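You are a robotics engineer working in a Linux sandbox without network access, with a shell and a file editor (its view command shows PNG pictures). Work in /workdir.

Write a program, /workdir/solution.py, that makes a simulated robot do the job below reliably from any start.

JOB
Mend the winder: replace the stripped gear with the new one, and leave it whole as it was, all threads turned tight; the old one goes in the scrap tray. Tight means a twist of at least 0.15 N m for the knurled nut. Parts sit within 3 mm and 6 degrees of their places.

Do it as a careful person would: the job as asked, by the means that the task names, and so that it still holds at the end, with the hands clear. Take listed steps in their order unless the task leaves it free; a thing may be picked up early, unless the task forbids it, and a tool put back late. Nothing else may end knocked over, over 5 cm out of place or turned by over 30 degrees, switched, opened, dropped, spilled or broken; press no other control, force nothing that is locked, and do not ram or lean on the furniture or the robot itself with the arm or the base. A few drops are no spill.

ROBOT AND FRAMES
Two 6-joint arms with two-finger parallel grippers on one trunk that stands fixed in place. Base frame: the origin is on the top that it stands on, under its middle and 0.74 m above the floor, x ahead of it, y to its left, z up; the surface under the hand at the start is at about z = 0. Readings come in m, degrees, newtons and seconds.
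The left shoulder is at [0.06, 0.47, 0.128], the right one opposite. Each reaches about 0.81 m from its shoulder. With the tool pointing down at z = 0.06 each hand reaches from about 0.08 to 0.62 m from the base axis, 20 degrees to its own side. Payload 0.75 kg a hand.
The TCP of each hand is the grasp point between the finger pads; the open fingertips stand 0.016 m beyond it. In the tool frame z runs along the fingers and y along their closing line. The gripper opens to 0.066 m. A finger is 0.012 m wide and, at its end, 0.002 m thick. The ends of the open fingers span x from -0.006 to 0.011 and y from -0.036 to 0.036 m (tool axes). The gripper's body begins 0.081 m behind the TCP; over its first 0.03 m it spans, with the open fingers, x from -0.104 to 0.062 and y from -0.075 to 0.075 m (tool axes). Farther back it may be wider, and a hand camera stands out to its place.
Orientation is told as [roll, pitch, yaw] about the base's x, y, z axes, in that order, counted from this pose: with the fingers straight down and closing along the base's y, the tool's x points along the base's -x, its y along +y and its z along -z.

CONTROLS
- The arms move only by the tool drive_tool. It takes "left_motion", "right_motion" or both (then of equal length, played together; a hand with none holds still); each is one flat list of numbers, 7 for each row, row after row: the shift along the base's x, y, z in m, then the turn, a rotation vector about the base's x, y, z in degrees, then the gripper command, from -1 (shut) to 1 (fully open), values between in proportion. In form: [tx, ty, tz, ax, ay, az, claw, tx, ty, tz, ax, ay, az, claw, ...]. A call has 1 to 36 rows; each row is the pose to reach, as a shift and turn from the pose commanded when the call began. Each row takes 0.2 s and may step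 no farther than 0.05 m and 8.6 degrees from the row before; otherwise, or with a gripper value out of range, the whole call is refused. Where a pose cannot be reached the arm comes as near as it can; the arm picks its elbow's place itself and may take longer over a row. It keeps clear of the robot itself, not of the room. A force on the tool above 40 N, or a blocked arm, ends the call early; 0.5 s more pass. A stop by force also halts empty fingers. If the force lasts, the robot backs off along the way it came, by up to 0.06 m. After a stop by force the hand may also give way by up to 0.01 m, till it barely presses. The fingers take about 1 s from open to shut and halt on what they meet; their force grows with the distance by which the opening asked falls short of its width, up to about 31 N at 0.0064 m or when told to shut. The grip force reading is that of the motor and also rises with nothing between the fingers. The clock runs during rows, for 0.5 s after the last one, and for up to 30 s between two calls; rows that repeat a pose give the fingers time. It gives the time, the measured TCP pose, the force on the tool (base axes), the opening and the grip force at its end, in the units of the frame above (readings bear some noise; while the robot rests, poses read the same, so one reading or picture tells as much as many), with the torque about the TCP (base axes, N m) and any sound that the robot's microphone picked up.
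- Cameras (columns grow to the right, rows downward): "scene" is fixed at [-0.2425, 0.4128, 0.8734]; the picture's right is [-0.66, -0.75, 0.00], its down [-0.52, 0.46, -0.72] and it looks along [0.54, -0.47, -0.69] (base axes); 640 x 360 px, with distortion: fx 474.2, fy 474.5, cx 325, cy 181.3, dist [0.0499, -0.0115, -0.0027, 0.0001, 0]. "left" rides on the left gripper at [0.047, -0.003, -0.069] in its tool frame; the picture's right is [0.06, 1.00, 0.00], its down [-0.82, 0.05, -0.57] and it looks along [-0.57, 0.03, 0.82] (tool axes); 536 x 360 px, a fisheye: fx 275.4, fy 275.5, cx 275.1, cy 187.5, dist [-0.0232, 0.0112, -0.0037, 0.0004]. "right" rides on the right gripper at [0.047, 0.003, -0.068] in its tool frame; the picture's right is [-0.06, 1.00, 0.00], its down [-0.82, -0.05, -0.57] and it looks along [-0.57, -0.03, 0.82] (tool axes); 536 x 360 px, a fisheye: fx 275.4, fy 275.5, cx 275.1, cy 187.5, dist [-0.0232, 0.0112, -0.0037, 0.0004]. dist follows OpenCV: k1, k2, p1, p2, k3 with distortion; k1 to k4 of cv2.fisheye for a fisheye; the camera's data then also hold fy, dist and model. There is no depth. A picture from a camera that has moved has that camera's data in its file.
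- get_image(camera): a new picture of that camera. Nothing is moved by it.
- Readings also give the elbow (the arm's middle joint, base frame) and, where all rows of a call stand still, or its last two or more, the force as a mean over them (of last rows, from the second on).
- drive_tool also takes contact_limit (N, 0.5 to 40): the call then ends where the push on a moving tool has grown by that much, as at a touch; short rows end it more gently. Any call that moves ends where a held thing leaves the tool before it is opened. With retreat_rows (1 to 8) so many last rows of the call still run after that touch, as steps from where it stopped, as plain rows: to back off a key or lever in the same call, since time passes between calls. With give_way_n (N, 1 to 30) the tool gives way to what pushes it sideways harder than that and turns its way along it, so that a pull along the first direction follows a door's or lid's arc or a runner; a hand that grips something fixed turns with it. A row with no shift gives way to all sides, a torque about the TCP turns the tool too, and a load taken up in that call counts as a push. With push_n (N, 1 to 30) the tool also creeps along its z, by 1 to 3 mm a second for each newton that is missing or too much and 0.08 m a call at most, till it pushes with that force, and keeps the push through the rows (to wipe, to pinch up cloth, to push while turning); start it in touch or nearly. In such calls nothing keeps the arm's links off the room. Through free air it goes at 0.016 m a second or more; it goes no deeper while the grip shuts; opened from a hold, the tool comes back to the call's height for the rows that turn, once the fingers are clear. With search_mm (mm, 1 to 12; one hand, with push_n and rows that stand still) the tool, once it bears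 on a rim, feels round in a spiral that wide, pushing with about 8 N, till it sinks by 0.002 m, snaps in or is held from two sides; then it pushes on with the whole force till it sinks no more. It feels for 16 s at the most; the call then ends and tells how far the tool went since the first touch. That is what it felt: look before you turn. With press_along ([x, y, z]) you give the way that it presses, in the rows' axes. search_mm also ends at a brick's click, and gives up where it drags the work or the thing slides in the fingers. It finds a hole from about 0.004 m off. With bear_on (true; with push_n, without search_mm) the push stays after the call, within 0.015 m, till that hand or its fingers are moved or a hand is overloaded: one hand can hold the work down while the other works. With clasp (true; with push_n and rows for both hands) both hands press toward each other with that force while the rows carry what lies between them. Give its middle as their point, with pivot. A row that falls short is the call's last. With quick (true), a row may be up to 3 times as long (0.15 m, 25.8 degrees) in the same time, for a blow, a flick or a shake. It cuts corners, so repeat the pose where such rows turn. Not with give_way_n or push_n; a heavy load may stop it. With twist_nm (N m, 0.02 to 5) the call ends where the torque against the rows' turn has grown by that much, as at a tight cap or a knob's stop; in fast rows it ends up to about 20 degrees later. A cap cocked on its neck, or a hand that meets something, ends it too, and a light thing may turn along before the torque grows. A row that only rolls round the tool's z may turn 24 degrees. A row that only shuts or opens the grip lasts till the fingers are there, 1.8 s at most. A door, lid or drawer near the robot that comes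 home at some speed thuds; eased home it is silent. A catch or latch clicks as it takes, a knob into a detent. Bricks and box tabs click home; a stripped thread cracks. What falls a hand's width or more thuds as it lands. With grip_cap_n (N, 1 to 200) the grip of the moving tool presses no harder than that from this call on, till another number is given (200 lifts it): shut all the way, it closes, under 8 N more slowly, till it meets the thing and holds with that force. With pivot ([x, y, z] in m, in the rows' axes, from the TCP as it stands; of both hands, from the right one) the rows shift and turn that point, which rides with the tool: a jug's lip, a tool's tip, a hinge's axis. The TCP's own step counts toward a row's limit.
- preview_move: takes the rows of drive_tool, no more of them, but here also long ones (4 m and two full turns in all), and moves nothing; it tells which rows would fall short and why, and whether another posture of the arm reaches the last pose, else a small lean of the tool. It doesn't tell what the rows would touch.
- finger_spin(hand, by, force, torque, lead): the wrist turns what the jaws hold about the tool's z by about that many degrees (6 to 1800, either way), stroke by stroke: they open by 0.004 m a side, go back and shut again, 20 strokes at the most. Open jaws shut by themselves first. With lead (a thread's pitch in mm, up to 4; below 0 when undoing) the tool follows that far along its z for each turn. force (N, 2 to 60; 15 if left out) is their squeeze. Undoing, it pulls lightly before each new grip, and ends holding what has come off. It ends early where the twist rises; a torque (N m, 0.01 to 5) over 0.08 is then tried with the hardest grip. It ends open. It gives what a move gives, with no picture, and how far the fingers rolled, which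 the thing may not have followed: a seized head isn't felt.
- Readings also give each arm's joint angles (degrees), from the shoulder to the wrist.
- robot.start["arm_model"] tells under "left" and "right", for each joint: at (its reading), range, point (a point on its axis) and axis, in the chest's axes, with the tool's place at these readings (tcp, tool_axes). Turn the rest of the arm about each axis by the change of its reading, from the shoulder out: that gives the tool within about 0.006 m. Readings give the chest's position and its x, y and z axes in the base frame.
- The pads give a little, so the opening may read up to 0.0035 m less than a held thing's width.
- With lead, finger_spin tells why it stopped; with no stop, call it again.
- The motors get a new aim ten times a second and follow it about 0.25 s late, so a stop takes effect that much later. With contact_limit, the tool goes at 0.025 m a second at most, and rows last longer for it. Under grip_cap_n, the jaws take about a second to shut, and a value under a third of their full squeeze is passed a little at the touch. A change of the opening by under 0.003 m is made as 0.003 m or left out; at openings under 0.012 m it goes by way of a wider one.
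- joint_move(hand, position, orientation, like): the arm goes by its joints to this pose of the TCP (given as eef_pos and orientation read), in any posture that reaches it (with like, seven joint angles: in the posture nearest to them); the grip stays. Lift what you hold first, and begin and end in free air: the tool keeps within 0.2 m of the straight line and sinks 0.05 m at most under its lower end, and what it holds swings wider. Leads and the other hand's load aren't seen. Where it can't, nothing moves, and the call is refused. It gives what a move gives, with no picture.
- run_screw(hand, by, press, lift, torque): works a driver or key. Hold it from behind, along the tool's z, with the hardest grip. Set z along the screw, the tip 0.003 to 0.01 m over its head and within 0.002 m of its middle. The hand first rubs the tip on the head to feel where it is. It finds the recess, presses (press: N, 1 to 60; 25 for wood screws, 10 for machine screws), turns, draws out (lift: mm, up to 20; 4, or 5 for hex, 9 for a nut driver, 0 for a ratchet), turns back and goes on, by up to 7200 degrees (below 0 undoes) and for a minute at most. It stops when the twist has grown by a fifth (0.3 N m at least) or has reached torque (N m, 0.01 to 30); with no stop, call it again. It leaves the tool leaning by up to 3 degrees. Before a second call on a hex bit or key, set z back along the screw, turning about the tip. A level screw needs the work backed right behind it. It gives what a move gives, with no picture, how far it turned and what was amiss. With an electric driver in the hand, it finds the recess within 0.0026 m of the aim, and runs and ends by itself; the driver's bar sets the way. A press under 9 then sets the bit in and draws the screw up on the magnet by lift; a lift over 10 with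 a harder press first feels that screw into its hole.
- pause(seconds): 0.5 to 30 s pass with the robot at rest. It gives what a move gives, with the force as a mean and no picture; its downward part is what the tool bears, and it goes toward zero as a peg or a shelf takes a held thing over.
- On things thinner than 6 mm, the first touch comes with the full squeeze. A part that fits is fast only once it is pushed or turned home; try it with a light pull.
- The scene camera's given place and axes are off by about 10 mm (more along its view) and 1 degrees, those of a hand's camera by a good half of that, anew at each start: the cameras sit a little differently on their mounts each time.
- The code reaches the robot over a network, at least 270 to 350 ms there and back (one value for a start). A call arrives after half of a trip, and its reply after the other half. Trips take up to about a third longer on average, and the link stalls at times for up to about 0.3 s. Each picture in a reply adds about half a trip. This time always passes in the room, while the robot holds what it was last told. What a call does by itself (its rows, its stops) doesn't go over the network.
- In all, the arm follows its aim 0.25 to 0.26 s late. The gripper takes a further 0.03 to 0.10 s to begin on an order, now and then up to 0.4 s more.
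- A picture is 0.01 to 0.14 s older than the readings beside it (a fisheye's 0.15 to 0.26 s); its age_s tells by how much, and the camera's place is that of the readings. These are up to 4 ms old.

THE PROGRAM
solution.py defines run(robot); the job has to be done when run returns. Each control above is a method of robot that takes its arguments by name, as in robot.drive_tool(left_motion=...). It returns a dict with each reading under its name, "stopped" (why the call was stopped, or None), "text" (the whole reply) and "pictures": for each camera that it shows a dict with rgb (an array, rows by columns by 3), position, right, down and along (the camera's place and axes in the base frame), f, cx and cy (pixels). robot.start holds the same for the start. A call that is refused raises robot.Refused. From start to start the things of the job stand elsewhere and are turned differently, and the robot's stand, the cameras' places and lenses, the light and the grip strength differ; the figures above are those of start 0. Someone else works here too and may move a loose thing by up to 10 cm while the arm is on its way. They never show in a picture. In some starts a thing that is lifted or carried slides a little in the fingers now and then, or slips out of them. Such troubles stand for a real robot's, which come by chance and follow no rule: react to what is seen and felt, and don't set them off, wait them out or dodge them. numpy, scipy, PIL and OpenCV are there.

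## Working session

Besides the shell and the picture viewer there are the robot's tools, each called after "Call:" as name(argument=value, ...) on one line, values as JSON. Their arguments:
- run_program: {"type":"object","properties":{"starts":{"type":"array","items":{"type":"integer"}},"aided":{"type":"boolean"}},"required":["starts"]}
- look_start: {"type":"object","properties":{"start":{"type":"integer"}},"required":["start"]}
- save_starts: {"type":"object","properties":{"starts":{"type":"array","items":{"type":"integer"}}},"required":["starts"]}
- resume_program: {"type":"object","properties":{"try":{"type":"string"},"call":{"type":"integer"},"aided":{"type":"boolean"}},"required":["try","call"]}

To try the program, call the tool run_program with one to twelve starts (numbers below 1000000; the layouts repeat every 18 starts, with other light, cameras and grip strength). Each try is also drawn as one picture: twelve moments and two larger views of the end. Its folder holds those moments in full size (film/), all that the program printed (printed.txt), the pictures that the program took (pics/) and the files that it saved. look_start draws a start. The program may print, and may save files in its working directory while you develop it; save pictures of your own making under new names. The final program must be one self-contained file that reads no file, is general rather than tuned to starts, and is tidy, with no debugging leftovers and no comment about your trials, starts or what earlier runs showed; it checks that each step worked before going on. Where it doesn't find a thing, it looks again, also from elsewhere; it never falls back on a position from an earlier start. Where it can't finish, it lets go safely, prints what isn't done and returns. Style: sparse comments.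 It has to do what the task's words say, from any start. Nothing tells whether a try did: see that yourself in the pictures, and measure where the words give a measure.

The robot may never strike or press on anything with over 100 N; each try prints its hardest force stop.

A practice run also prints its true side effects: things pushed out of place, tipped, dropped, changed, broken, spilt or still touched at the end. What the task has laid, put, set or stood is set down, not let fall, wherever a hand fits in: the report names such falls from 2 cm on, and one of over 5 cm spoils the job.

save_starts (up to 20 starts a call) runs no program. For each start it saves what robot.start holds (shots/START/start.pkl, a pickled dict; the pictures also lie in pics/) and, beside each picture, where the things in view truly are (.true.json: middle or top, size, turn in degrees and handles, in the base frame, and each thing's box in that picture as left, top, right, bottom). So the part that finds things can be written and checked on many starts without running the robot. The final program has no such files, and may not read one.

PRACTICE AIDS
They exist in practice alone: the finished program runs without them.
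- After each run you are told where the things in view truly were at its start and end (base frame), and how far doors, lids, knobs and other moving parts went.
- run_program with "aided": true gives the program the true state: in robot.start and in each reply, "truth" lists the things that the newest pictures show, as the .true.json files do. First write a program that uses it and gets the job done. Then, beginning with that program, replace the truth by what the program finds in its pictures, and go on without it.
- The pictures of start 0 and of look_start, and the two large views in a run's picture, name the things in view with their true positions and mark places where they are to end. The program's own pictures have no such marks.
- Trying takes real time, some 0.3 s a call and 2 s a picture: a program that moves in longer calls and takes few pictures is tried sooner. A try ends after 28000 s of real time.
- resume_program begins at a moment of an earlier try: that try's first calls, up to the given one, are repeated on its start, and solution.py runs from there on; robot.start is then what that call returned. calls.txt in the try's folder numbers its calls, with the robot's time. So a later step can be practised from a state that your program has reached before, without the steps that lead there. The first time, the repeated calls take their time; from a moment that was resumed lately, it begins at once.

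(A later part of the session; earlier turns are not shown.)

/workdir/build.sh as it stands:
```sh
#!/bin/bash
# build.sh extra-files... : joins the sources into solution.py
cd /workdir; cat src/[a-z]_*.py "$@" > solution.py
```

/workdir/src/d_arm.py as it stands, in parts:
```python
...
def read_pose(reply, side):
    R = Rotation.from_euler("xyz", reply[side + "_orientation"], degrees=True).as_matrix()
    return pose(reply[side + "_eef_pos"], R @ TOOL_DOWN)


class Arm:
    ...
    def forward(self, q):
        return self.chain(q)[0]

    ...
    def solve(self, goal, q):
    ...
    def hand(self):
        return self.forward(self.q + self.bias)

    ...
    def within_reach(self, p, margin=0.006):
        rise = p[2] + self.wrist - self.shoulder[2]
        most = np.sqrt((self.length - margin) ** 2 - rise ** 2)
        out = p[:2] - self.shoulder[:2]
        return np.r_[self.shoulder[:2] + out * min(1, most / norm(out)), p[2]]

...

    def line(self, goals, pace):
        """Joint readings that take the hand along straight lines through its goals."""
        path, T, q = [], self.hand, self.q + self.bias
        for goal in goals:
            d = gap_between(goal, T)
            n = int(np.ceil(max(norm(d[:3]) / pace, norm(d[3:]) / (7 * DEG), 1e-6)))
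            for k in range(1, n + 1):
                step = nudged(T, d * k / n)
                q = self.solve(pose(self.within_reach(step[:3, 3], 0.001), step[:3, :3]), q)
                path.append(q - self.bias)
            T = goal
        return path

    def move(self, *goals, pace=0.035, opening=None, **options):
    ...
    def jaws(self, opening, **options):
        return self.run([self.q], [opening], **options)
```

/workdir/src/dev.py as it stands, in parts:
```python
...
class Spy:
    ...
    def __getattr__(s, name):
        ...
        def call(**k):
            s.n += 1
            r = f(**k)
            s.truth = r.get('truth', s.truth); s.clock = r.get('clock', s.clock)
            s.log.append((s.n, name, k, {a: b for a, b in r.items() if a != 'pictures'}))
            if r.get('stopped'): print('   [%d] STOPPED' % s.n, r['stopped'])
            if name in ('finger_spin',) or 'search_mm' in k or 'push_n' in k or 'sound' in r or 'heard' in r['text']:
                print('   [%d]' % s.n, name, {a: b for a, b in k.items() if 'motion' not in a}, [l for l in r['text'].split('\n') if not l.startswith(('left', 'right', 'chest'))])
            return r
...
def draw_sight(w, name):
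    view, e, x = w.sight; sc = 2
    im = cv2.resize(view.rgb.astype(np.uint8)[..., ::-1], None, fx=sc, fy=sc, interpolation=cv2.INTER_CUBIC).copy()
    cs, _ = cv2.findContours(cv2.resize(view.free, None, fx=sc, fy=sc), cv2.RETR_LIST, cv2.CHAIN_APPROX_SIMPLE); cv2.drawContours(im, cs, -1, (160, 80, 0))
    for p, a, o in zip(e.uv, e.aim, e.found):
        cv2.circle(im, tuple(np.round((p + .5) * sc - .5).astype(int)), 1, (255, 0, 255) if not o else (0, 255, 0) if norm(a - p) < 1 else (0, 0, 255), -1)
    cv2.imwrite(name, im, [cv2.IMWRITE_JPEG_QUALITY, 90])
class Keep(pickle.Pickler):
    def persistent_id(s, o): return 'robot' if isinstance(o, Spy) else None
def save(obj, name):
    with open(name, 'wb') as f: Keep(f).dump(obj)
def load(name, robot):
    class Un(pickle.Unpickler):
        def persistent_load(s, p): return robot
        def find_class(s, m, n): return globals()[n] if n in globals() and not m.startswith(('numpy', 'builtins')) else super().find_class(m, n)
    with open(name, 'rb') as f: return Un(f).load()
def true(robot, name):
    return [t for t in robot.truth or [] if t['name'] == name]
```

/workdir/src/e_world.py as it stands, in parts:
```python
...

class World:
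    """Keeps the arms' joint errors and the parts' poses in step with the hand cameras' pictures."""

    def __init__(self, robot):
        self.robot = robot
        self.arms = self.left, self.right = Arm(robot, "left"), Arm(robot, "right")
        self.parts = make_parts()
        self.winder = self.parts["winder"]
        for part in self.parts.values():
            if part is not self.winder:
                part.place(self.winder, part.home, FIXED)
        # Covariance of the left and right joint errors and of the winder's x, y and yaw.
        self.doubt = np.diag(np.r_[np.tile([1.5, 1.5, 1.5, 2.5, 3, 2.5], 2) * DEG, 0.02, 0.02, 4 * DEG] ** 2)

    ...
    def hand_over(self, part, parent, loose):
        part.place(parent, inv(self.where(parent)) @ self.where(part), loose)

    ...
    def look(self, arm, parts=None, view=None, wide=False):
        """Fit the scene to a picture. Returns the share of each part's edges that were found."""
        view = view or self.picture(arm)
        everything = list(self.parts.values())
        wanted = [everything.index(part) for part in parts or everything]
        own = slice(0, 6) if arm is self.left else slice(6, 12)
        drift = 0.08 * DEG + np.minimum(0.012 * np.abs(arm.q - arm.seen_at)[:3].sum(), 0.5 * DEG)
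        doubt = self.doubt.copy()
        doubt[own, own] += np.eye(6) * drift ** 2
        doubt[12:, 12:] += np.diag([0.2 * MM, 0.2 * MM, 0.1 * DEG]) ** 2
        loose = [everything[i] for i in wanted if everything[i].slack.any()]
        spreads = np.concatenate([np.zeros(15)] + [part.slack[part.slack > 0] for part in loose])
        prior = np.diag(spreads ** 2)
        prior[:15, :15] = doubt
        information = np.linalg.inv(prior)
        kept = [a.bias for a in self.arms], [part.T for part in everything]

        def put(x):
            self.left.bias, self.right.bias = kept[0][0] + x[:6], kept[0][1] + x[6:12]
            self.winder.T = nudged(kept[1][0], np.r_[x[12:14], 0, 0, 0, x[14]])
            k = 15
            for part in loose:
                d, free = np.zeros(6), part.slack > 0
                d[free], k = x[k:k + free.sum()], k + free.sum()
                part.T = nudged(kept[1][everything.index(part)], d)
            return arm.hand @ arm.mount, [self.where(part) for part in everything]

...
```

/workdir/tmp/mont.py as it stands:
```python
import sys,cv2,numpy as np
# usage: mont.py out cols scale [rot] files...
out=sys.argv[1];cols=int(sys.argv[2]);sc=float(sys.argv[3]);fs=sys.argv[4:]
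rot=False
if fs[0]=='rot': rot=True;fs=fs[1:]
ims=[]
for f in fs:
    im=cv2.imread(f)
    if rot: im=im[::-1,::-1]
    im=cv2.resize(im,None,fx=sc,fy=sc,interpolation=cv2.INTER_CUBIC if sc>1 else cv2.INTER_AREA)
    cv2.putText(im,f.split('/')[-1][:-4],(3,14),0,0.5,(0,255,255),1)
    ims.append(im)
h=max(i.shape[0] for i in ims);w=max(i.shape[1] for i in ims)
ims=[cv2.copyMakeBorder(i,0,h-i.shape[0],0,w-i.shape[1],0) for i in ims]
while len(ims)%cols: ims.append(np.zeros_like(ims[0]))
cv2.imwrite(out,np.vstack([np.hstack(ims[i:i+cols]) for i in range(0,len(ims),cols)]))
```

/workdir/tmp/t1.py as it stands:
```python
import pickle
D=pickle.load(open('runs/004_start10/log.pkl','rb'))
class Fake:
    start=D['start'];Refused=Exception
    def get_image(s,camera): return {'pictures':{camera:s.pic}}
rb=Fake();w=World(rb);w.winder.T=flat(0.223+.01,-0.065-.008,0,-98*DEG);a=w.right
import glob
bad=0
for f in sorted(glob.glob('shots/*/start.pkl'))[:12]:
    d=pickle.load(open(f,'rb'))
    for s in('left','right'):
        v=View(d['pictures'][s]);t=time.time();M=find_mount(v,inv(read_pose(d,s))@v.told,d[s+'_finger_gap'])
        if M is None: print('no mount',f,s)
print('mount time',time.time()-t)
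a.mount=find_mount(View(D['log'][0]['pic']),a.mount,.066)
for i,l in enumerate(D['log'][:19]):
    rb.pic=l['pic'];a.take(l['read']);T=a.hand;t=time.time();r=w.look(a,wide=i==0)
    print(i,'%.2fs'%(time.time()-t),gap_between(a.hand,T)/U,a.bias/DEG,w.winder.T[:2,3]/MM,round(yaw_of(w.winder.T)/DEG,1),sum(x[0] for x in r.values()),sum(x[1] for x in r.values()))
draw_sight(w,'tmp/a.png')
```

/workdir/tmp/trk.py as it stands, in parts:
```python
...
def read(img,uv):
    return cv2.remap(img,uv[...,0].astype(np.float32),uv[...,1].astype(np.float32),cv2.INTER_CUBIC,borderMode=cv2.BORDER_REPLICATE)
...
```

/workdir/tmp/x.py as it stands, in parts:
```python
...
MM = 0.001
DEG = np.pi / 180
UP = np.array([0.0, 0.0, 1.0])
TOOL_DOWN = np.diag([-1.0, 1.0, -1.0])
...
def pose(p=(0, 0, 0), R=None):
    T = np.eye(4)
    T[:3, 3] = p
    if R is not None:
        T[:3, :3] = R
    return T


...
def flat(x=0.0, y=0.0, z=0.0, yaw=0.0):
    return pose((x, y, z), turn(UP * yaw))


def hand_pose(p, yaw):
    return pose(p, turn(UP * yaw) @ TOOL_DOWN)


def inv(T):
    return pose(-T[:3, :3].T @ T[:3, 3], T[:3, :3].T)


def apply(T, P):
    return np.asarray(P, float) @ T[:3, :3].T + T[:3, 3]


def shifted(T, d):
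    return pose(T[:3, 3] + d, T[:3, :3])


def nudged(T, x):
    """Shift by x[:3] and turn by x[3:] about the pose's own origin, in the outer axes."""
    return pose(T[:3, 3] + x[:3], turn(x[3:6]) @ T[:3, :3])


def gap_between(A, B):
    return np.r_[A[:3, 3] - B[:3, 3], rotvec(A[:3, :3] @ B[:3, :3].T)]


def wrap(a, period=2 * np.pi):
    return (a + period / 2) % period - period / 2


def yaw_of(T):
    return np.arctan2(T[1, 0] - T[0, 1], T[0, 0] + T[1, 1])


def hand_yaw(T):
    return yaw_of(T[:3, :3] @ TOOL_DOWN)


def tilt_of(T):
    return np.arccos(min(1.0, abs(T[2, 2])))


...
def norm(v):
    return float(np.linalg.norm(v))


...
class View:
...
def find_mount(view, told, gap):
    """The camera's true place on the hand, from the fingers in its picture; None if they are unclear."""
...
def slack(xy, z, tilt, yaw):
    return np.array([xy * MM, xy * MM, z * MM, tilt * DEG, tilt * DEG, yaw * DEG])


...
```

```bash
cd /workdir; python3 - <<'E'
s=open('src/d_arm.py').read()
s=s.replace('''    def line(self, goals, pace):''','''    def posture(self, goal):
        """True joint angles for a pose with the hand about upright, the wrist's roll wrapped into its range."""
        out = goal[:2, 3] - self.shoulder[:2]
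        bearing, q = np.arctan2(out[1], out[0]), self.q + self.bias
        q = np.array([bearing * np.sign(self.axes[0, 2]), 0.2, 1.4, 0, 1.5, 0])
        q[5] = wrap(hand_yaw(goal) - bearing) * np.sign(self.axes[5, 2])
        return self.solve(goal, q)

    def travel(self, goal, height, pace=0.04, **options):
        """Up to the given height, across, and down to the goal."""
        T = self.hand
        here, there = T[:3, 3], goal[:3, 3]
        top = [self.within_reach(np.r_[p[:2], max(p[2], height)], 0.012) for p in (here, there)]
        start, end = pose(top[0], T[:3, :3]), pose(top[1], goal[:3, :3])
        q, q_end = self.q + self.bias, self.posture(end)
        sweep = (q_end - q)[[0, 5]] @ np.sign(self.axes[[0, 5], 2])
        sweep += wrap(hand_yaw(end) - hand_yaw(start) - sweep)
        between = [hand_pose(top[0] + (top[1] - top[0]) * t, hand_yaw(start) + sweep * t)
                   for t in (1 / 3, 2 / 3) if abs(sweep) > 2]
        goals = [start] * (norm(top[0] - here) > 0.004) + between + [end] + [goal] * (norm(top[1] - there) > 1e-4)
        return self.move(*goals, pace=pace, **options)

    def line(self, goals, pace):''')
s=s.replace("bearing, q = np.arctan2(out[1], out[0]), self.q + self.bias","bearing = np.arctan2(out[1], out[0])")
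open('src/d_arm.py','w').write(s)
s=open('src/e_world.py').read()
s=s.replace('''        self.doubt = np.diag(np.r_[np.tile([1.5, 1.5, 1.5, 2.5, 3, 2.5], 2) * DEG, 0.02, 0.02, 4 * DEG] ** 2)''','''        one = np.r_[np.array([1.5, 1.5, 1.5, 2.5, 3, 2.5]) * DEG, 0.7 * MM, 0.7 * MM, 0.5 * DEG, 0.5 * DEG]
        self.doubt = np.diag(np.r_[one, one, 0.02, 0.02, 4 * DEG] ** 2)''')
s=s.replace("own = slice(0, 6) if arm is self.left else slice(6, 12)","own = slice(0, 6) if arm is self.left else slice(10, 16)")
s=s.replace("doubt[12:, 12:]","doubt[20:, 20:]").replace("np.zeros(15)","np.zeros(23)").replace("[:15, :15]","[:23, :23]").replace("k = 15","k = 23")
s=s.replace("np.r_[x[12:14], 0, 0, 0, x[14]]","np.r_[x[20:22], 0, 0, 0, x[22]]")
s=s.replace("kept = [a.bias for a in self.arms]","kept = [(a.bias, a.mount) for a in self.arms]")
s=s.replace('''            self.left.bias, self.right.bias = kept[0][0] + x[:6], kept[0][1] + x[6:12]
''','''            for a, (bias, mount), y in zip(self.arms, kept[0], (x[:10], x[10:20])):
                a.bias = bias + y[:6]
                a.mount = nudged(TIP, np.r_[y[6:8], 0, y[8:10], 0]) @ inv(TIP) @ mount
''')
s=s.replace("class World:","TIP = pose((0, 0, 0.014))\n\n\nclass World:")
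open('src/e_world.py','w').write(s)
E
cat src/[a-z]_*.py src/dev.py tmp/t1.py | sed 's/\[:12\]:/[:1]:/' > tmp/x.py; cat >> tmp/x.py <<'E'
M=find_mount(View(D['log'][0]['pic']),inv(read_pose(D['start'],'right'))@View(D['start']['pictures']['right']).told,.066)
print(gap_between(a.mount@inv(M)@TIP,TIP)/U, np.sqrt(np.diag(w.doubt))[16:20]/[MM,MM,DEG,DEG])
for arm in w.arms:
  for y in (-100,0,80,170):
    T=hand_pose((0.25,0,0.1),y*DEG);q=arm.posture(T);print(q/DEG,gap_between(arm.forward(q),T)/U)
E
python3 tmp/x.py | cut -c1-130
cat > src/exp1.py <<'E'
def show(a, tag=''):
    print('  %s t=%.0f n=%d hand %s yaw %.1f tilt %.1f F %s gap %.1f sq %.0f lead %s' % (tag, a.robot.clock, a.robot.n, a.hand[:3, 3] / MM, hand_yaw(a.hand) / DEG, tilt_of(a.hand) / DEG, a.force, a.gap / MM, a.squeeze, a.lead / DEG))
def look(w, a, **k):
    T = a.hand
    r = w.look(a, **k)
    print('look n=%d' % a.robot.n, gap_between(a.hand, T) / U, 'W', w.winder.T[:2, 3] / MM, '%.1f' % (yaw_of(w.winder.T) / DEG), r)
    draw_sight(w, 's%03d.jpg' % a.robot.n); save((w, w.sight[0]), 'c%03d.pkl' % a.robot.n)
def tr(robot, *names):
    for n in names:
        for t in true(robot, n): print('    true', n, t['centre'], t['yaw'], t['tilt'], t['foot_top_z'])
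def at(w, x, y, z, yaw): return hand_pose(apply(w.winder.T, np.array([x, y, z]) * MM), yaw_of(w.winder.T) + yaw * DEG)
def settle(a, T, **k):
    for _ in range(4):
        e = gap_between(T, a.hand) / U; print('    miss', e, 'lead', a.lead / DEG)
        if norm(e[:3] * [1, 1, .5]) < 0.6 and norm(e[3:]) < 0.7: break
        a.move(T, pace=0.012)
E
cat > src/run1.py <<'E'
def run(robot):
    robot = Spy(robot); w = World(robot); a = w.right; P = w.parts
    t = true(robot, 'yarn winder')[0]; w.winder.T = flat(*t['centre'][:2], 0, t['yaw'] * DEG)
    try:
        a.travel(at(w, 10, 0, 210, 180), 0.24); show(a)
        a.mount = find_mount(View(robot.get_image(camera='right')['pictures']['right']), a.mount, a.gap)
        look(w, a, wide=True)
        a.move(at(w, 41, 0, 178, 180)); show(a); look(w, a)
        a.move(at(w, 41, 0, 140, 180), opening=0.05); show(a); look(w, a)
        settle(a, at(w, 41, 0, 125, 180)); look(w, a); settle(a, at(w, 41, 0, 125, 180))
        a.jaws(0); show(a, 'shut'); look(w, a)
        w.hand_over(P['cone'], a, slack(1, 1, 1.5, 0))
        for z in (130, 136, 142, 150, 160, 170):
            a.move(at(w, 41, 0, z, 180), pace=0.004); show(a, 'pull %d' % z)
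        look(w, a); tr(robot, 'winding cone', 'yarn winder'); print(gap_between(P['cone'].T, pose(R=TOOL_DOWN)) / U)
        a.move(at(w, 41, 0, 200, 180)); look(w, a); tr(robot, 'winding cone', 'yarn winder')
        spot = hand_pose((0.40, -0.24, 0.069 + 0.02), 40 * DEG)
        a.travel(spot, 0.2); show(a); look(w, a); tr(robot, 'winding cone')
        for dz in (10, 16, 22, 28):
            a.move(shifted(spot, -UP * dz * MM), pace=0.005); show(a, 'down')
        a.jaws(0.066); w.hand_over(P['cone'], None, slack(2, 0, 0, 0)); show(a)
        a.move(shifted(spot, UP * 0.04)); look(w, a); tr(robot, 'winding cone')
        for T in (at(w, 41, 0, 130, 180), at(w, 41, 0, 110, 90), at(w, -30, 0, 130, 180)):
            a.travel(T, 0.15); look(w, a)
        a.move(at(w, -55, 0, 105, 180), opening=0.045); look(w, a)
        settle(a, at(w, -55, 0, 83, 180)); look(w, a); settle(a, at(w, -55, 0, 83, 180))
        a.jaws(0); show(a, 'shut'); look(w, a)
        w.hand_over(P['crank'], a, slack(1, 1, 1.5, 2))
        for z in (88, 94, 100, 108, 116, 124):
            a.move(at(w, -55, 0, z, 180), pace=0.004); show(a, 'pull %d' % z)
        look(w, a); tr(robot, 'winder crank', 'yarn winder', 'crank gear')
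        a.move(at(w, -55, 0, 150, 180)); look(w, a); tr(robot, 'winder crank')
        spot = hand_pose((0.37, -0.13, 0.019 + 0.02), 40 * DEG)
        a.travel(spot, 0.15); show(a); look(w, a); tr(robot, 'winder crank')
        for dz in (10, 16, 22, 28):
            a.move(shifted(spot, -UP * dz * MM), pace=0.005); show(a, 'down')
        a.jaws(0.05); w.hand_over(P['crank'], None, slack(2, 2, 10, 4)); show(a); robot.pause(seconds=1)
        a.move(shifted(spot, UP * 0.05)); look(w, a); tr(robot, 'winder crank')
        for T in (at(w, -55, 0, 110, 180), at(w, -55, 0, 100, 90)):
            a.travel(T, 0.15); look(w, a)
        save(w, 'end.pkl')
    finally:
        save(robot.log, 'log.pkl')
E
./build.sh src/dev.py src/exp1.py src/run1.py
```

```text
mount time 0.23585247993469238
0 0.40s [ -4.12 -14.76   3.71  -2.91   2.82  -0.92] [-0.94 -0.43  0.05  1.51  4.14  0.05] [216.02 -66.88] -97.6 616 763
1 0.12s [-0.2   0.52 -0.14  0.03  0.04 -0.14] [-0.92 -0.35 -0.03  1.58  4.14  0.22] [215.94 -66.61] -97.7 602 751
2 0.11s [ 1.38  3.4  -0.02 -0.48  0.29 -1.92] [-0.98  0.44 -1.1   2.    4.52  2.26] [215.67 -62.82] -99.9 575 691
3 0.11s [-1.22 -2.34  1.26 -0.05  0.32 -0.17] [-1.1  -0.18 -0.21  2.26  4.43  2.33] [214.25 -65.99] -100.1 521 690
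4 0.11s [-1.37  0.41  0.95  0.17  0.08 -0.08] [-0.98 -0.29 -0.21  2.4   4.4   2.52] [214.15 -65.75] -100.1 613 713
5 0.10s [-0.59 -0.96 -0.16  0.05 -0.06 -0.02] [-0.92 -0.54  0.2   2.36  4.17  2.61] [213.96 -66.24] -100.1 453 634
6 0.10s [0.4  0.19 0.24 0.1  0.05 0.05] [-1.01 -0.55  0.17  2.42  4.14  2.44] [213.99 -66.22] -100.1 476 642
7 0.10s [ 0.26 -0.27  0.12  0.11  0.14 -0.06] [-1.15 -0.64  0.25  2.58  4.07  2.35] [213.83 -66.1 ] -100.2 513 724
8 0.16s [ 0.75  0.83 -0.64  0.53 -0.3   0.11] [-1.17 -0.83  0.6   2.52  3.31  2.2 ] [213.59 -63.94] -100.0 547 632
9 0.12s [-0.23 -0.02 -0.5  -0.09  0.25 -0.  ] [-1.23 -0.72  0.57  2.7   3.43  2.12] [212.28 -63.59] -100.1 744 881
10 0.10s [-0.98 -0.17  0.95 -0.36 -0.38  0.01] [-0.9  -0.7   0.35  2.23  3.8   2.47] [212.4  -64.54] -100.0 436 536
11 0.09s [-0.55  0.12 -0.27 -0.04 -0.03 -0.06] [-0.82 -0.7   0.4   2.2   3.77  2.62] [212.31 -64.06] -100.1 400 458
12 0.11s [ 2.03 -0.01 -0.56  0.27  0.07 -0.02] [-1.14 -0.62  0.39  2.37  3.53  2.29] [212.34 -63.77] -100.1 689 788
13 0.11s [-0.07  0.41  0.1   0.07 -0.07 -0.06] [-1.1  -0.62  0.37  2.35  3.45  2.39] [212.32 -63.79] -100.1 676 804
14 0.10s [-0.23  0.17 -0.2  -0.08 -0.1  -0.02] [-1.01 -0.6   0.37  2.24  3.44  2.51] [212.33 -63.76] -100.1 545 619
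15 0.11s [ 0.11 -0.09 -0.05  0.01  0.02  0.02] [-1.04 -0.6   0.38  2.26  3.43  2.46] [212.33 -63.72] -100.1 670 794
16 0.11s [-1.37 -0.17  0.58  0.01  0.25 -0.02] [-0.98 -0.68  0.39  2.49  3.6   2.55] [212.37 -63.68] -100.1 609 714
17 0.11s [-0.29  1.18 -0.19  0.2   0.   -0.  ] [-0.93 -0.61  0.31  2.57  3.42  2.61] [212.35 -63.69] -100.1 548 689
18 0.09s [ 0.27  0.08 -0.5  -0.1  -0.09  0.05] [-0.9  -0.52  0.27  2.45  3.44  2.57] [212.31 -63.89] -100.1 426 512
[ 0.9   0.21 -0.    0.81 -0.35  0.  ] [0.48 0.49 0.11 0.11]
[ 67.97  32.43  67.05  -0.03  80.56 -32.07] [-0.  0. -0. -0. -0. -0.]
[67.96 32.42 67.07  0.04 80.53 67.9 ] [-0.  0. -0. -0. -0.  0.]
[ 67.97  32.4   67.1    0.02  80.47 147.91] [-0.  0. -0. -0. -0.  0.]
[  67.98   32.41   67.08   -0.04   80.49 -122.07] [-0.  0. -0. -0. -0. -0.]
[ 67.97  32.42  67.08   0.01  80.46 167.92] [-0. -0. -0.  0. -0.  0.]
[67.96 32.43 67.06  0.04 80.53 67.91] [-0. -0. -0.  0. -0. -0.]
[ 67.97  32.44  67.05  -0.01  80.56 -12.08] [-0. -0. -0.  0. -0. -0.]
[  67.97   32.43   67.06   -0.05   80.5  -102.07] [-0. -0. -0.  0. -0.  0.]
```

Call:
run_program(starts=[10], aided=true)

```text
start 10: the program crashed; ended at 5 s after 3 calls; force stops 0; side effects: none; picture: runs/007_start10/film.png
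truly, at the start (base frame, m): yarn winder middle [0.223, -0.065, 0.058], turned -100.0 degrees; crank gear middle [0.232, -0.01, 0.048], turned -100.0 degrees; new gear middle [0.284, 0.201, 0.017], turned -78.0 degrees; gear cover middle [0.225, -0.05, 0.055], turned -100.0 degrees; knurled nut middle [0.273, 0.033, 0.056], turned -100.0 degrees; knurled nut middle [0.177, -0.135, 0.056], turned -100.0 degrees; winder crank middle [0.236, 0.012, 0.089], turned -100.0 degrees; winding cone middle [0.216, -0.105, 0.103], turned -100.0 degrees; scrap tray inside top [0.288, -0.386, 0.004], turned -117.0 degrees; scrap tray middle [0.288, -0.386, 0.018], turned -117.0 degrees; yellow plug middle [0.222, -0.553, 0.006], turned -130.0 degrees; yellow plug lead middle [0.354, -0.567, 0.002]; yellow plug middle [0.222, -0.581, 0.006], turned 109.0 degrees; white plug middle [0.222, -0.601, 0.006], turned 129.0 degrees; white plug lead middle [0.354, -0.615, 0.002]; white plug middle [0.222, -0.629, 0.006], turned 104.0 degrees
truly, at the end (base frame, m): yarn winder middle [0.223, -0.065, 0.058], turned -100.0 degrees; new gear middle [0.284, 0.201, 0.017], turned -78.0 degrees; gear cover middle [0.225, -0.05, 0.055], turned -100.0 degrees; knurled nut middle [0.273, 0.033, 0.056], turned -100.0 degrees; knurled nut middle [0.177, -0.135, 0.056], turned -100.0 degrees; winder crank middle [0.236, 0.012, 0.089], turned -100.0 degrees; winding cone middle [0.216, -0.105, 0.103], turned -100.0 degrees; blue spares tray middle [0.284, 0.201, 0.007], turned -78.0 degrees; scrap tray middle [0.288, -0.386, 0.018], turned -117.0 degrees; winder leaflet middle [0.583, 0.107, 0.133], turned -100.0 degrees
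   t=4 n=1 hand [219.79 -76.2  210.11] yaw 80.3 tilt 0.1 F [1.5 0.5 0.4] gap 66.1 sq 0 lead [ 0.25 -0.66  0.5  -0.25 -0.15 -0.28]
look n=3 [ -5.1  -12.19   4.11  -2.32   2.66  -1.41] W [213.66 -62.62] -98.3 {'winder': (5, 7), 'cover': (79, 83), 'cone nut': (38, 47), 'crank nut': (63, 64), 'crank': (120, 144), 'cone': (112, 159)}
Traceback (most recent call last):
  File "solution.py", line 794, in run
    look(w, a, wide=True)
    ~~~~^^^^^^^^^^^^^^^^^
  File "solution.py", line 778, in look
    draw_sight(w, 's%03d.jpg' % a.robot.n); save((w, w.sight[0]), 'c%03d.pkl' % a.robot.n)
                                            ~~~~^^^^^^^^^^^^^^^^^^^^^^^^^^^^^^^^^^^^^^^^^^
  File "solution.py", line 764, in save
    with open(name, 'wb') as f: Keep(f).dump(obj)
                                ~~~~~~~~~~~~^^^^^
_pickle.PicklingError: Can't pickle <class '<run_path>.World'>: import of module '<run_path>' failed
```

```bash
cd /workdir; python3 - <<'E'
s=open('src/dev.py').read()
s=s.replace('''def save(obj, name):
''','''def register():
    import sys, types
    m = sys.modules.setdefault('sol', types.ModuleType('sol'))
    for n, c in list(globals().items()):
        if isinstance(c, type) and c.__module__ in ('<run_path>', '__main__', 'sol'):
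            c.__module__ = 'sol'; setattr(m, n, c)
def save(obj, name):
    register()
''')
s=s.replace("return globals()[n] if n in globals() and not m.startswith(('numpy', 'builtins')) else super().find_class(m, n)","return globals()[n] if m == 'sol' else super().find_class(m, n)")
s=s.replace('''class Keep(pickle.Pickler):
''','''class Keep(pickle.Pickler):
    def reducer_override(s, o):
        if isinstance(o, View): return (int, ())
        return NotImplemented
''')
open('src/dev.py','w').write(s)
s=open('src/exp1.py').read()
s=s.replace("save((w, w.sight[0]), 'c%03d.pkl' % a.robot.n)","w.sight = None; save(w, 'c%03d.pkl' % a.robot.n)")
open('src/exp1.py','w').write(s)
s=open('src/dev.py').read()
s=s.replace("s.log.append((s.n, name, k, {a: b for a, b in r.items() if a != 'pictures'}))","s.log.append((s.n, name, k, r))")
open('src/dev.py','w').write(s)
E
./build.sh src/dev.py src/exp1.py src/run1.py; cat > tmp/t.py <<'E'
import runpy,pickle
g=runpy.run_path('solution.py')
E
cat > tmp/t2.py <<'E'
import pickle
class Fake:
    start=pickle.load(open('shots/10/start.pkl','rb'));Refused=Exception
r=Spy(Fake());w=World(r);save(w,'tmp/w.pkl');print(load('tmp/w.pkl',r).right.robot is r)
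E
cat solution.py tmp/t2.py > tmp/x.py; python3 -c "import runpy;runpy.run_path('tmp/x.py')"
```

```text
True
```

Call:
run_program(starts=[10], aided=true)

```text
start 10: the program crashed; ended at 52 s after 41 calls; force stops 0; side effects: none; picture: runs/008_start10/film.png
truly, at the start (base frame, m): yarn winder middle [0.223, -0.065, 0.058], turned -100.0 degrees; crank gear middle [0.232, -0.01, 0.048], turned -100.0 degrees; new gear middle [0.284, 0.201, 0.017], turned -78.0 degrees; gear cover middle [0.225, -0.05, 0.055], turned -100.0 degrees; knurled nut middle [0.273, 0.033, 0.056], turned -100.0 degrees; knurled nut middle [0.177, -0.135, 0.056], turned -100.0 degrees; winder crank middle [0.236, 0.012, 0.089], turned -100.0 degrees; winding cone middle [0.216, -0.105, 0.103], turned -100.0 degrees; scrap tray inside top [0.288, -0.386, 0.004], turned -117.0 degrees; scrap tray middle [0.288, -0.386, 0.018], turned -117.0 degrees; yellow plug middle [0.222, -0.553, 0.006], turned -130.0 degrees; yellow plug lead middle [0.354, -0.567, 0.002]; yellow plug middle [0.222, -0.581, 0.006], turned 109.0 degrees; white plug middle [0.222, -0.601, 0.006], turned 129.0 degrees; white plug lead middle [0.354, -0.615, 0.002]; white plug middle [0.222, -0.629, 0.006], turned 104.0 degrees
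truly, at the end (base frame, m): yarn winder middle [0.223, -0.065, 0.058], turned -100.0 degrees; crank gear middle [0.232, -0.01, 0.048], turned -100.0 degrees; spindle gear middle [0.216, -0.105, 0.044], turned -100.0 degrees; new gear middle [0.284, 0.201, 0.017], turned -78.0 degrees; gear cover middle [0.225, -0.05, 0.055], turned -100.0 degrees; knurled nut middle [0.273, 0.033, 0.056], turned -100.0 degrees; knurled nut middle [0.177, -0.135, 0.056], turned -100.0 degrees; winder crank middle [0.236, 0.012, 0.089], turned -100.0 degrees; winding cone middle [0.408, -0.241, 0.047], turned -144.0 degrees; scrap tray middle [0.288, -0.386, 0.018], turned -117.0 degrees; blue spares tray middle [0.284, 0.201, 0.007], turned -78.0 degrees; winder leaflet middle [0.583, 0.107, 0.133], turned -100.0 degrees
 4.5   0.55 -0.73 -1.41] W [212.01 -62.27] -99.4 {'winder': (44, 62), 'cone': (80, 151)}
    true winding cone [0.413, -0.243, 0.06] -142.0 1 [0.012, 0.108]
  down t=36 n=30 hand [ 397.8  -238.54   79.34] yaw 40.6 tilt 0.3 F [0.3 0.  0.3] gap 33.3 sq 33 lead [ 0.05  0.78  0.36 -0.48 -0.24  0.29]
  down t=37 n=31 hand [ 397.48 -238.47   77.02] yaw 40.5 tilt 0.1 F [-1.5  0.3 11.9] gap 33.3 sq 33 lead [-0.59  1.3   0.57 -0.55 -0.74  0.49]
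  down t=38 n=32 hand [ 397.5  -238.51   76.68] yaw 40.4 tilt 0.7 F [-5.1 -2.6 23.7] gap 33.3 sq 33 lead [-0.9   2.71  0.49 -0.66 -0.77  0.63]
  down t=40 n=33 hand [ 402.54 -235.37   76.33] yaw 40.1 tilt 2.4 F [-7.  -2.3 35.9] gap 33.6 sq 33 lead [-1.16  4.58  0.88 -0.83 -0.61  0.59]
   t=42 n=34 hand [ 398.97 -244.28   46.18] yaw 39.8 tilt 1.7 F [1.2 0.  0.8] gap 65.5 sq 0 lead [-0.65  0.95  0.01 -0.29 -0.2   0.52]
look n=36 [  1.53  -7.2  -10.56  -0.82   1.65  -2.  ] W [226.09 -66.98] -102.5 {'winder': (106, 154), 'cover': (41, 41), 'cone': (5, 107)}
    true winding cone [0.408, -0.241, 0.047] -144.0 0 [0.0, 0.094]
look n=38 [ 2.43  0.27  4.83  0.85 -0.45 -0.21] W [225.88 -67.66] -102.6 {'winder': (9, 9), 'cover': (222, 227), 'cone nut': (47, 55), 'crank nut': (64, 66), 'crank': (95, 146), 'cone': (3, 3)}
look n=40 [ 0.17  0.62  0.06 -0.69  0.78  0.39] W [226.02 -68.56] -102.2 {'winder': (98, 102), 'cover': (168, 190), 'cone nut': (60, 65), 'crank': (53, 64), 'cone': (21, 107)}
Traceback (most recent call last):
  File "solution.py", line 821, in run
    a.travel(T, 0.15); look(w, a)
    ~~~~~~~~^^^^^^^^^
  File "solution.py", line 596, in travel
    return self.move(*goals, pace=pace, **options)
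           ~~~~~~~~~^^^^^^^^^^^^^^^^^^^^^^^^^^^^^^
  File "solution.py", line 616, in move
    reply = self.run(path[:34] + path[:34][-1:] * (len(path) > 3), **options)
  File "solution.py", line 568, in run
    reply = self.robot.drive_tool(**{self.side + "_motion": [round(float(v), 5) for v in rows]}, **options)
  File "solution.py", line 746, in call
    r = f(**k)
Refused: row 1 steps farther than a row can; nothing moved
```

```bash
cd /workdir; head -48 runs/008_start10/printed.txt | cut -c1-230; python3 tmp/mont.py tmp/a.png 3 0.55 $(ls runs/008_start10/s0*.jpg | sed -n '2p;4p;6p;7p;9p;10p'); ls runs/008_start10/*.jpg | xargs -n1 basename | tr '\n' ' '
```

```text
   t=4 n=1 hand [219.79 -76.2  210.11] yaw 80.3 tilt 0.1 F [1.5 0.5 0.4] gap 66.1 sq 0 lead [ 0.25 -0.66  0.5  -0.25 -0.15 -0.28]
look n=3 [ -5.08 -12.25   4.15  -2.33   2.64  -1.41] W [213.7  -62.74] -98.3 {'winder': (5, 7), 'cover': (78, 82), 'cone nut': (38, 47), 'crank nut': (63, 64), 'crank': (121, 145), 'cone': (107, 159)}
   t=6 n=4 hand [ 208.92 -103.95  172.19] yaw 81.4 tilt 0.9 F [1.2 2.5 1. ] gap 66.1 sq 0 lead [ 0.57 -0.62  0.5  -0.42 -0.15 -0.25]
look n=5 [-2.18 -2.81 -0.42  0.35  0.11 -0.97] W [211.6  -64.74] -99.0 {'winder': (13, 15), 'cover': (191, 196), 'cone nut': (41, 49), 'crank nut': (64, 64), 'crank': (100, 146), 'cone': (138, 227)}
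   t=9 n=6 hand [ 205.41 -105.21  139.1 ] yaw 80.7 tilt 0.2 F [-0.6  0.7  1.2] gap 50.0 sq 0 lead [ 0.37  0.66  0.5  -0.34 -0.15  0.2 ]
look n=7 [-0.45  0.05 -0.4   0.    0.03 -0.09] W [211.48 -64.73] -99.1 {'winder': (8, 8), 'cover': (157, 161), 'cone nut': (45, 54), 'crank nut': (61, 63), 'crank': (69, 125), 'cone': (128, 211)}
    miss [  0.03  -0.05 -13.7   -0.22  -0.14   0.24] lead [ 0.37  0.66  0.5  -0.34 -0.15  0.2 ]
    miss [-0.   -0.13 -1.44 -0.1   0.08 -0.17] lead [ 0.35  0.79  0.61 -0.3  -0.27 -0.14]
    miss [ 0.83 -0.26  1.14  0.   -0.29  0.14] lead [ 0.38  0.67  0.55 -0.14 -0.2   0.24]
    miss [ 0.43 -0.66 -1.23  0.02 -0.19  0.05] lead [ 0.37 -0.69 -0.16 -0.33 -0.21 -0.28]
look n=12 [ 0.17  0.22 -0.16  0.    0.01 -0.01] W [211.48 -64.61] -99.1 {'winder': (7, 7), 'cover': (139, 143), 'cone nut': (47, 54), 'crank nut': (55, 57), 'crank': (47, 101), 'cone': (125, 210)}
    miss [ 0.68 -1.13 -3.15 -0.43 -0.08 -0.22] lead [ 0.32 -0.39  0.75 -0.56 -0.39 -0.01]
    miss [-1.46  1.17 -0.34 -0.21  0.11 -0.  ] lead [-0.    0.88  0.46 -0.54 -0.13  0.52]
    miss [-1.43  1.72  0.66  0.58 -0.19  0.35] lead [ 0.52  0.65 -0.32 -0.53 -0.41  0.43]
    miss [ 2.02 -0.73 -1.99 -0.34 -0.23 -0.15] lead [ 0.38 -0.35  0.54 -0.2  -0.22 -0.17]
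  shut t=20 n=17 hand [ 205.29 -106.51  125.7 ] yaw 80.6 tilt 0.1 F [1.  1.6 4. ] gap 33.3 sq 33 lead [-0.09  0.85  0.36 -0.3  -0.32  0.1 ]
look n=18 [-0.23  0.17  0.12  0.01 -0.04 -0.04] W [211.45 -64.65] -99.1 {'winder': (9, 11), 'cover': (95, 106), 'cone nut': (45, 55), 'crank nut': (46, 49), 'crank': (38, 95), 'cone': (75, 140)}
   [19] drive_tool {} ['clock: 21.8', 'heard: pop']
  pull 130 t=22 n=19 hand [ 205.2  -106.15  131.95] yaw 80.8 tilt 0.2 F [-0.7 -0.2 -1.3] gap 33.3 sq 33 lead [ 0.34 -0.5  -0.28 -0.32 -0.41 -0.26]
  pull 136 t=23 n=20 hand [ 205.17 -106.07  138.66] yaw 81.0 tilt 0.0 F [ 0.7  0.2 -0.6] gap 33.3 sq 33 lead [ 0.43 -0.33 -0.36 -0.32 -0.26 -0.11]
  pull 142 t=24 n=21 hand [ 205.13 -105.39  142.56] yaw 81.1 tilt 0.1 F [ 0.4 -0.1 -1.5] gap 33.3 sq 33 lead [ 0.52 -0.26 -0.48 -0.41  0.07  0.58]
  pull 150 t=26 n=22 hand [ 205.3  -105.77  151.46] yaw 80.5 tilt 0.2 F [ 0.1 -0.4 -2.3] gap 33.3 sq 34 lead [ 0.58 -0.57 -0.28 -0.37 -0.27  0.28]
  pull 160 t=27 n=23 hand [ 203.12 -103.8   162.06] yaw 80.8 tilt 0.3 F [ 0.2 -0.8 -1.4] gap 33.3 sq 34 lead [ 0.35 -0.73  0.05 -0.07 -0.41 -0.52]
  pull 170 t=28 n=24 hand [ 205.76 -104.56  172.47] yaw 80.9 tilt 0.3 F [ 0.1 -0.7 -1.5] gap 33.3 sq 33 lead [-0.01 -0.73 -0.01 -0.47 -0.21 -0.25]
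look n=25 [ 0.69  0.49  0.51  0.19 -0.1   0.01] W [211.97 -63.91] -99.1 {'winder': (43, 46), 'cover': (87, 89), 'cone nut': (48, 49), 'crank': (9, 39), 'cone': (75, 137)}
    true winding cone [0.217, -0.103, 0.15] -99.0 1 [0.102, 0.198]
    true yarn winder [0.223, -0.065, 0.058] -100.0 0 [0.0, 0.117]
[ -1.43  -0.03  69.99  -0.89  -1.67 179.61]
look n=27 [ 0.12  0.39  0.29  0.08 -0.14  0.06] W [212.36 -63.36] -99.1 {'winder': (31, 33), 'cover': (50, 51), 'cone nut': (47, 50), 'cone': (81, 147)}
    true winding cone [0.218, -0.103, 0.18] -100.0 1 [0.133, 0.228]
    true yarn winder [0.223, -0.065, 0.058] -100.0 0 [0.0, 0.117]
   t=34 n=28 hand [ 401.   -243.39   85.86] yaw 39.0 tilt 0.5 F [ 0.6 -0.1  0.5] gap 33.3 sq 33 lead [-0.25  0.64  0.5  -0.11 -0.15  0.28]
look n=29 [ 4.36 -1.48  4.5   0.55 -0.73 -1.41] W [212.01 -62.27] -99.4 {'winder': (44, 62), 'cone': (80, 151)}
    true winding cone [0.413, -0.243, 0.06] -142.0 1 [0.012, 0.108]
  down t=36 n=30 hand [ 397.8  -238.54   79.34] yaw 40.6 tilt 0.3 F [0.3 0.  0.3] gap 33.3 sq 33 lead [ 0.05  0.78  0.36 -0.48 -0.24  0.29]
  down t=37 n=31 hand [ 397.48 -238.47   77.02] yaw 40.5 tilt 0.1 F [-1.5  0.3 11.9] gap 33.3 sq 33 lead [-0.59  1.3   0.57 -0.55 -0.74  0.49]
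  down t=38 n=32 hand [ 397.5  -238.51   76.68] yaw 40.4 tilt 0.7 F [-5.1 -2.6 23.7] gap 33.3 sq 33 lead [-0.9   2.71  0.49 -0.66 -0.77  0.63]
  down t=40 n=33 hand [ 402.54 -235.37   76.33] yaw 40.1 tilt 2.4 F [-7.  -2.3 35.9] gap 33.6 sq 33 lead [-1.16  4.58  0.88 -0.83 -0.61  0.59]
   t=42 n=34 hand [ 398.97 -244.28   46.18] yaw 39.8 tilt 1.7 F [1.2 0.  0.8] gap 65.5 sq 0 lead [-0.65  0.95  0.01 -0.29 -0.2   0.52]
look n=36 [  1.53  -7.2  -10.56  -0.82   1.65  -2.  ] W [226.09 -66.98] -102.5 {'winder': (106, 154), 'cover': (41, 41), 'cone': (5, 107)}
    true winding cone [0.408, -0.241, 0.047] -144.0 0 [0.0, 0.094]
look n=38 [ 2.43  0.27  4.83  0.85 -0.45 -0.21] W [225.88 -67.66] -102.6 {'winder': (9, 9), 'cover': (222, 227), 'cone nut': (47, 55), 'crank nut': (64, 66), 'crank': (95, 146), 'cone': (3, 3)}
look n=40 [ 0.17  0.62  0.06 -0.69  0.78  0.39] W [226.02 -68.56] -102.2 {'winder': (98, 102), 'cover': (168, 190), 'cone nut': (60, 65), 'crank': (53, 64), 'cone': (21, 107)}
Traceback (most recent call last):
s003.jpg s005.jpg s007.jpg s012.jpg s018.jpg s025.jpg s027.jpg s029.jpg s036.jpg s038.jpg s040.jpg 
```

View /workdir/tmp/a.png

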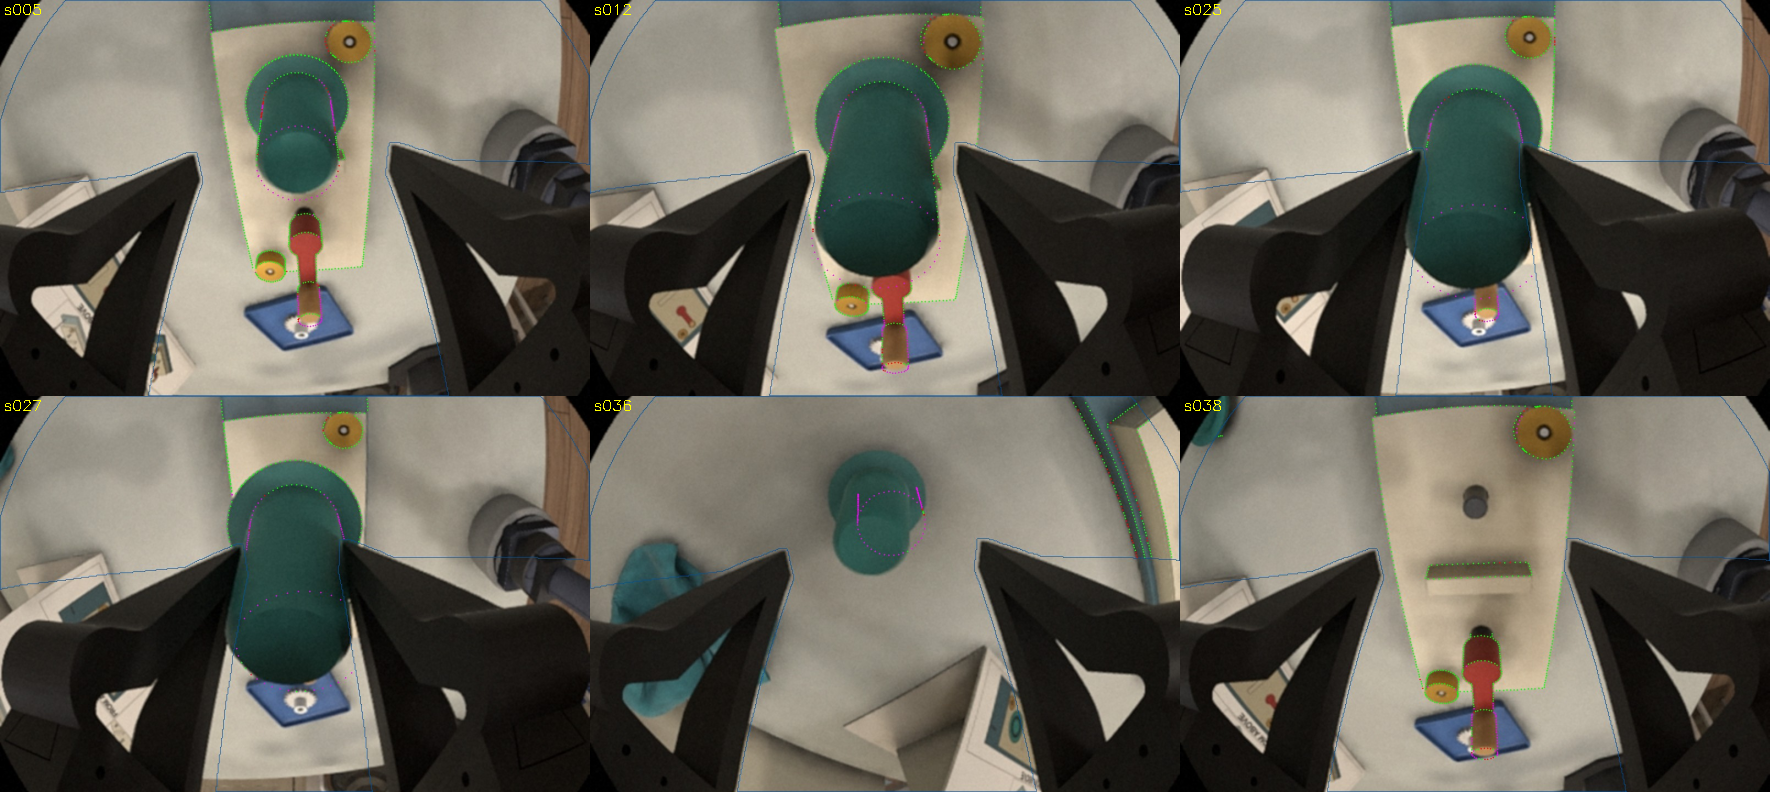

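```bash
cd /workdir; cat > tmp/fr4.py <<'E'
import numpy as np,cv2
R=np.load('tmp/fr.npy');n=len(R)
im=np.full((800,1600,3),255,np.uint8)
# lead after the move against how far the joint moved
for s,seg in enumerate((R[:n//2],R[n//2:])):
    c=seg[:,2:8];r=seg[:,8:14];mv=seg[1:,0]==0
    for k,j in enumerate((0,1,2,4)):
        e=(c-r)[1:,j];e=e-(np.percentile(e,5)+np.percentile(e,95))/2;d=np.diff(r[:,j]);x0,y0=200+400*k,200+400*s
        cv2.line(im,(x0-190,y0),(x0+190,y0),(200,200,200));cv2.line(im,(x0,y0-190),(x0,y0+190),(200,200,200))
        for t in(-1,-.5,.5,1):cv2.line(im,(x0-190,int(y0-t*170)),(x0+190,int(y0-t*170)),(230,230,230));cv2.line(im,(int(x0+t*80),y0-5),(int(x0+t*80),y0+5),0)
        for i,(a,b,m) in enumerate(zip(d,e,mv)):
            if m:cv2.circle(im,(int(x0+np.clip(a,-2.3,2.3)*80),int(y0-b*170)),3,(255,0,0) if i<len(d)-37 else (0,0,255),-1)
        cv2.putText(im,'j%d lead vs moved'%(j+1),(x0-190,y0-180),0,.5,0)
cv2.imwrite('tmp/a.png',im)
E
python3 tmp/fr4.py
```

```text
(no output)
```

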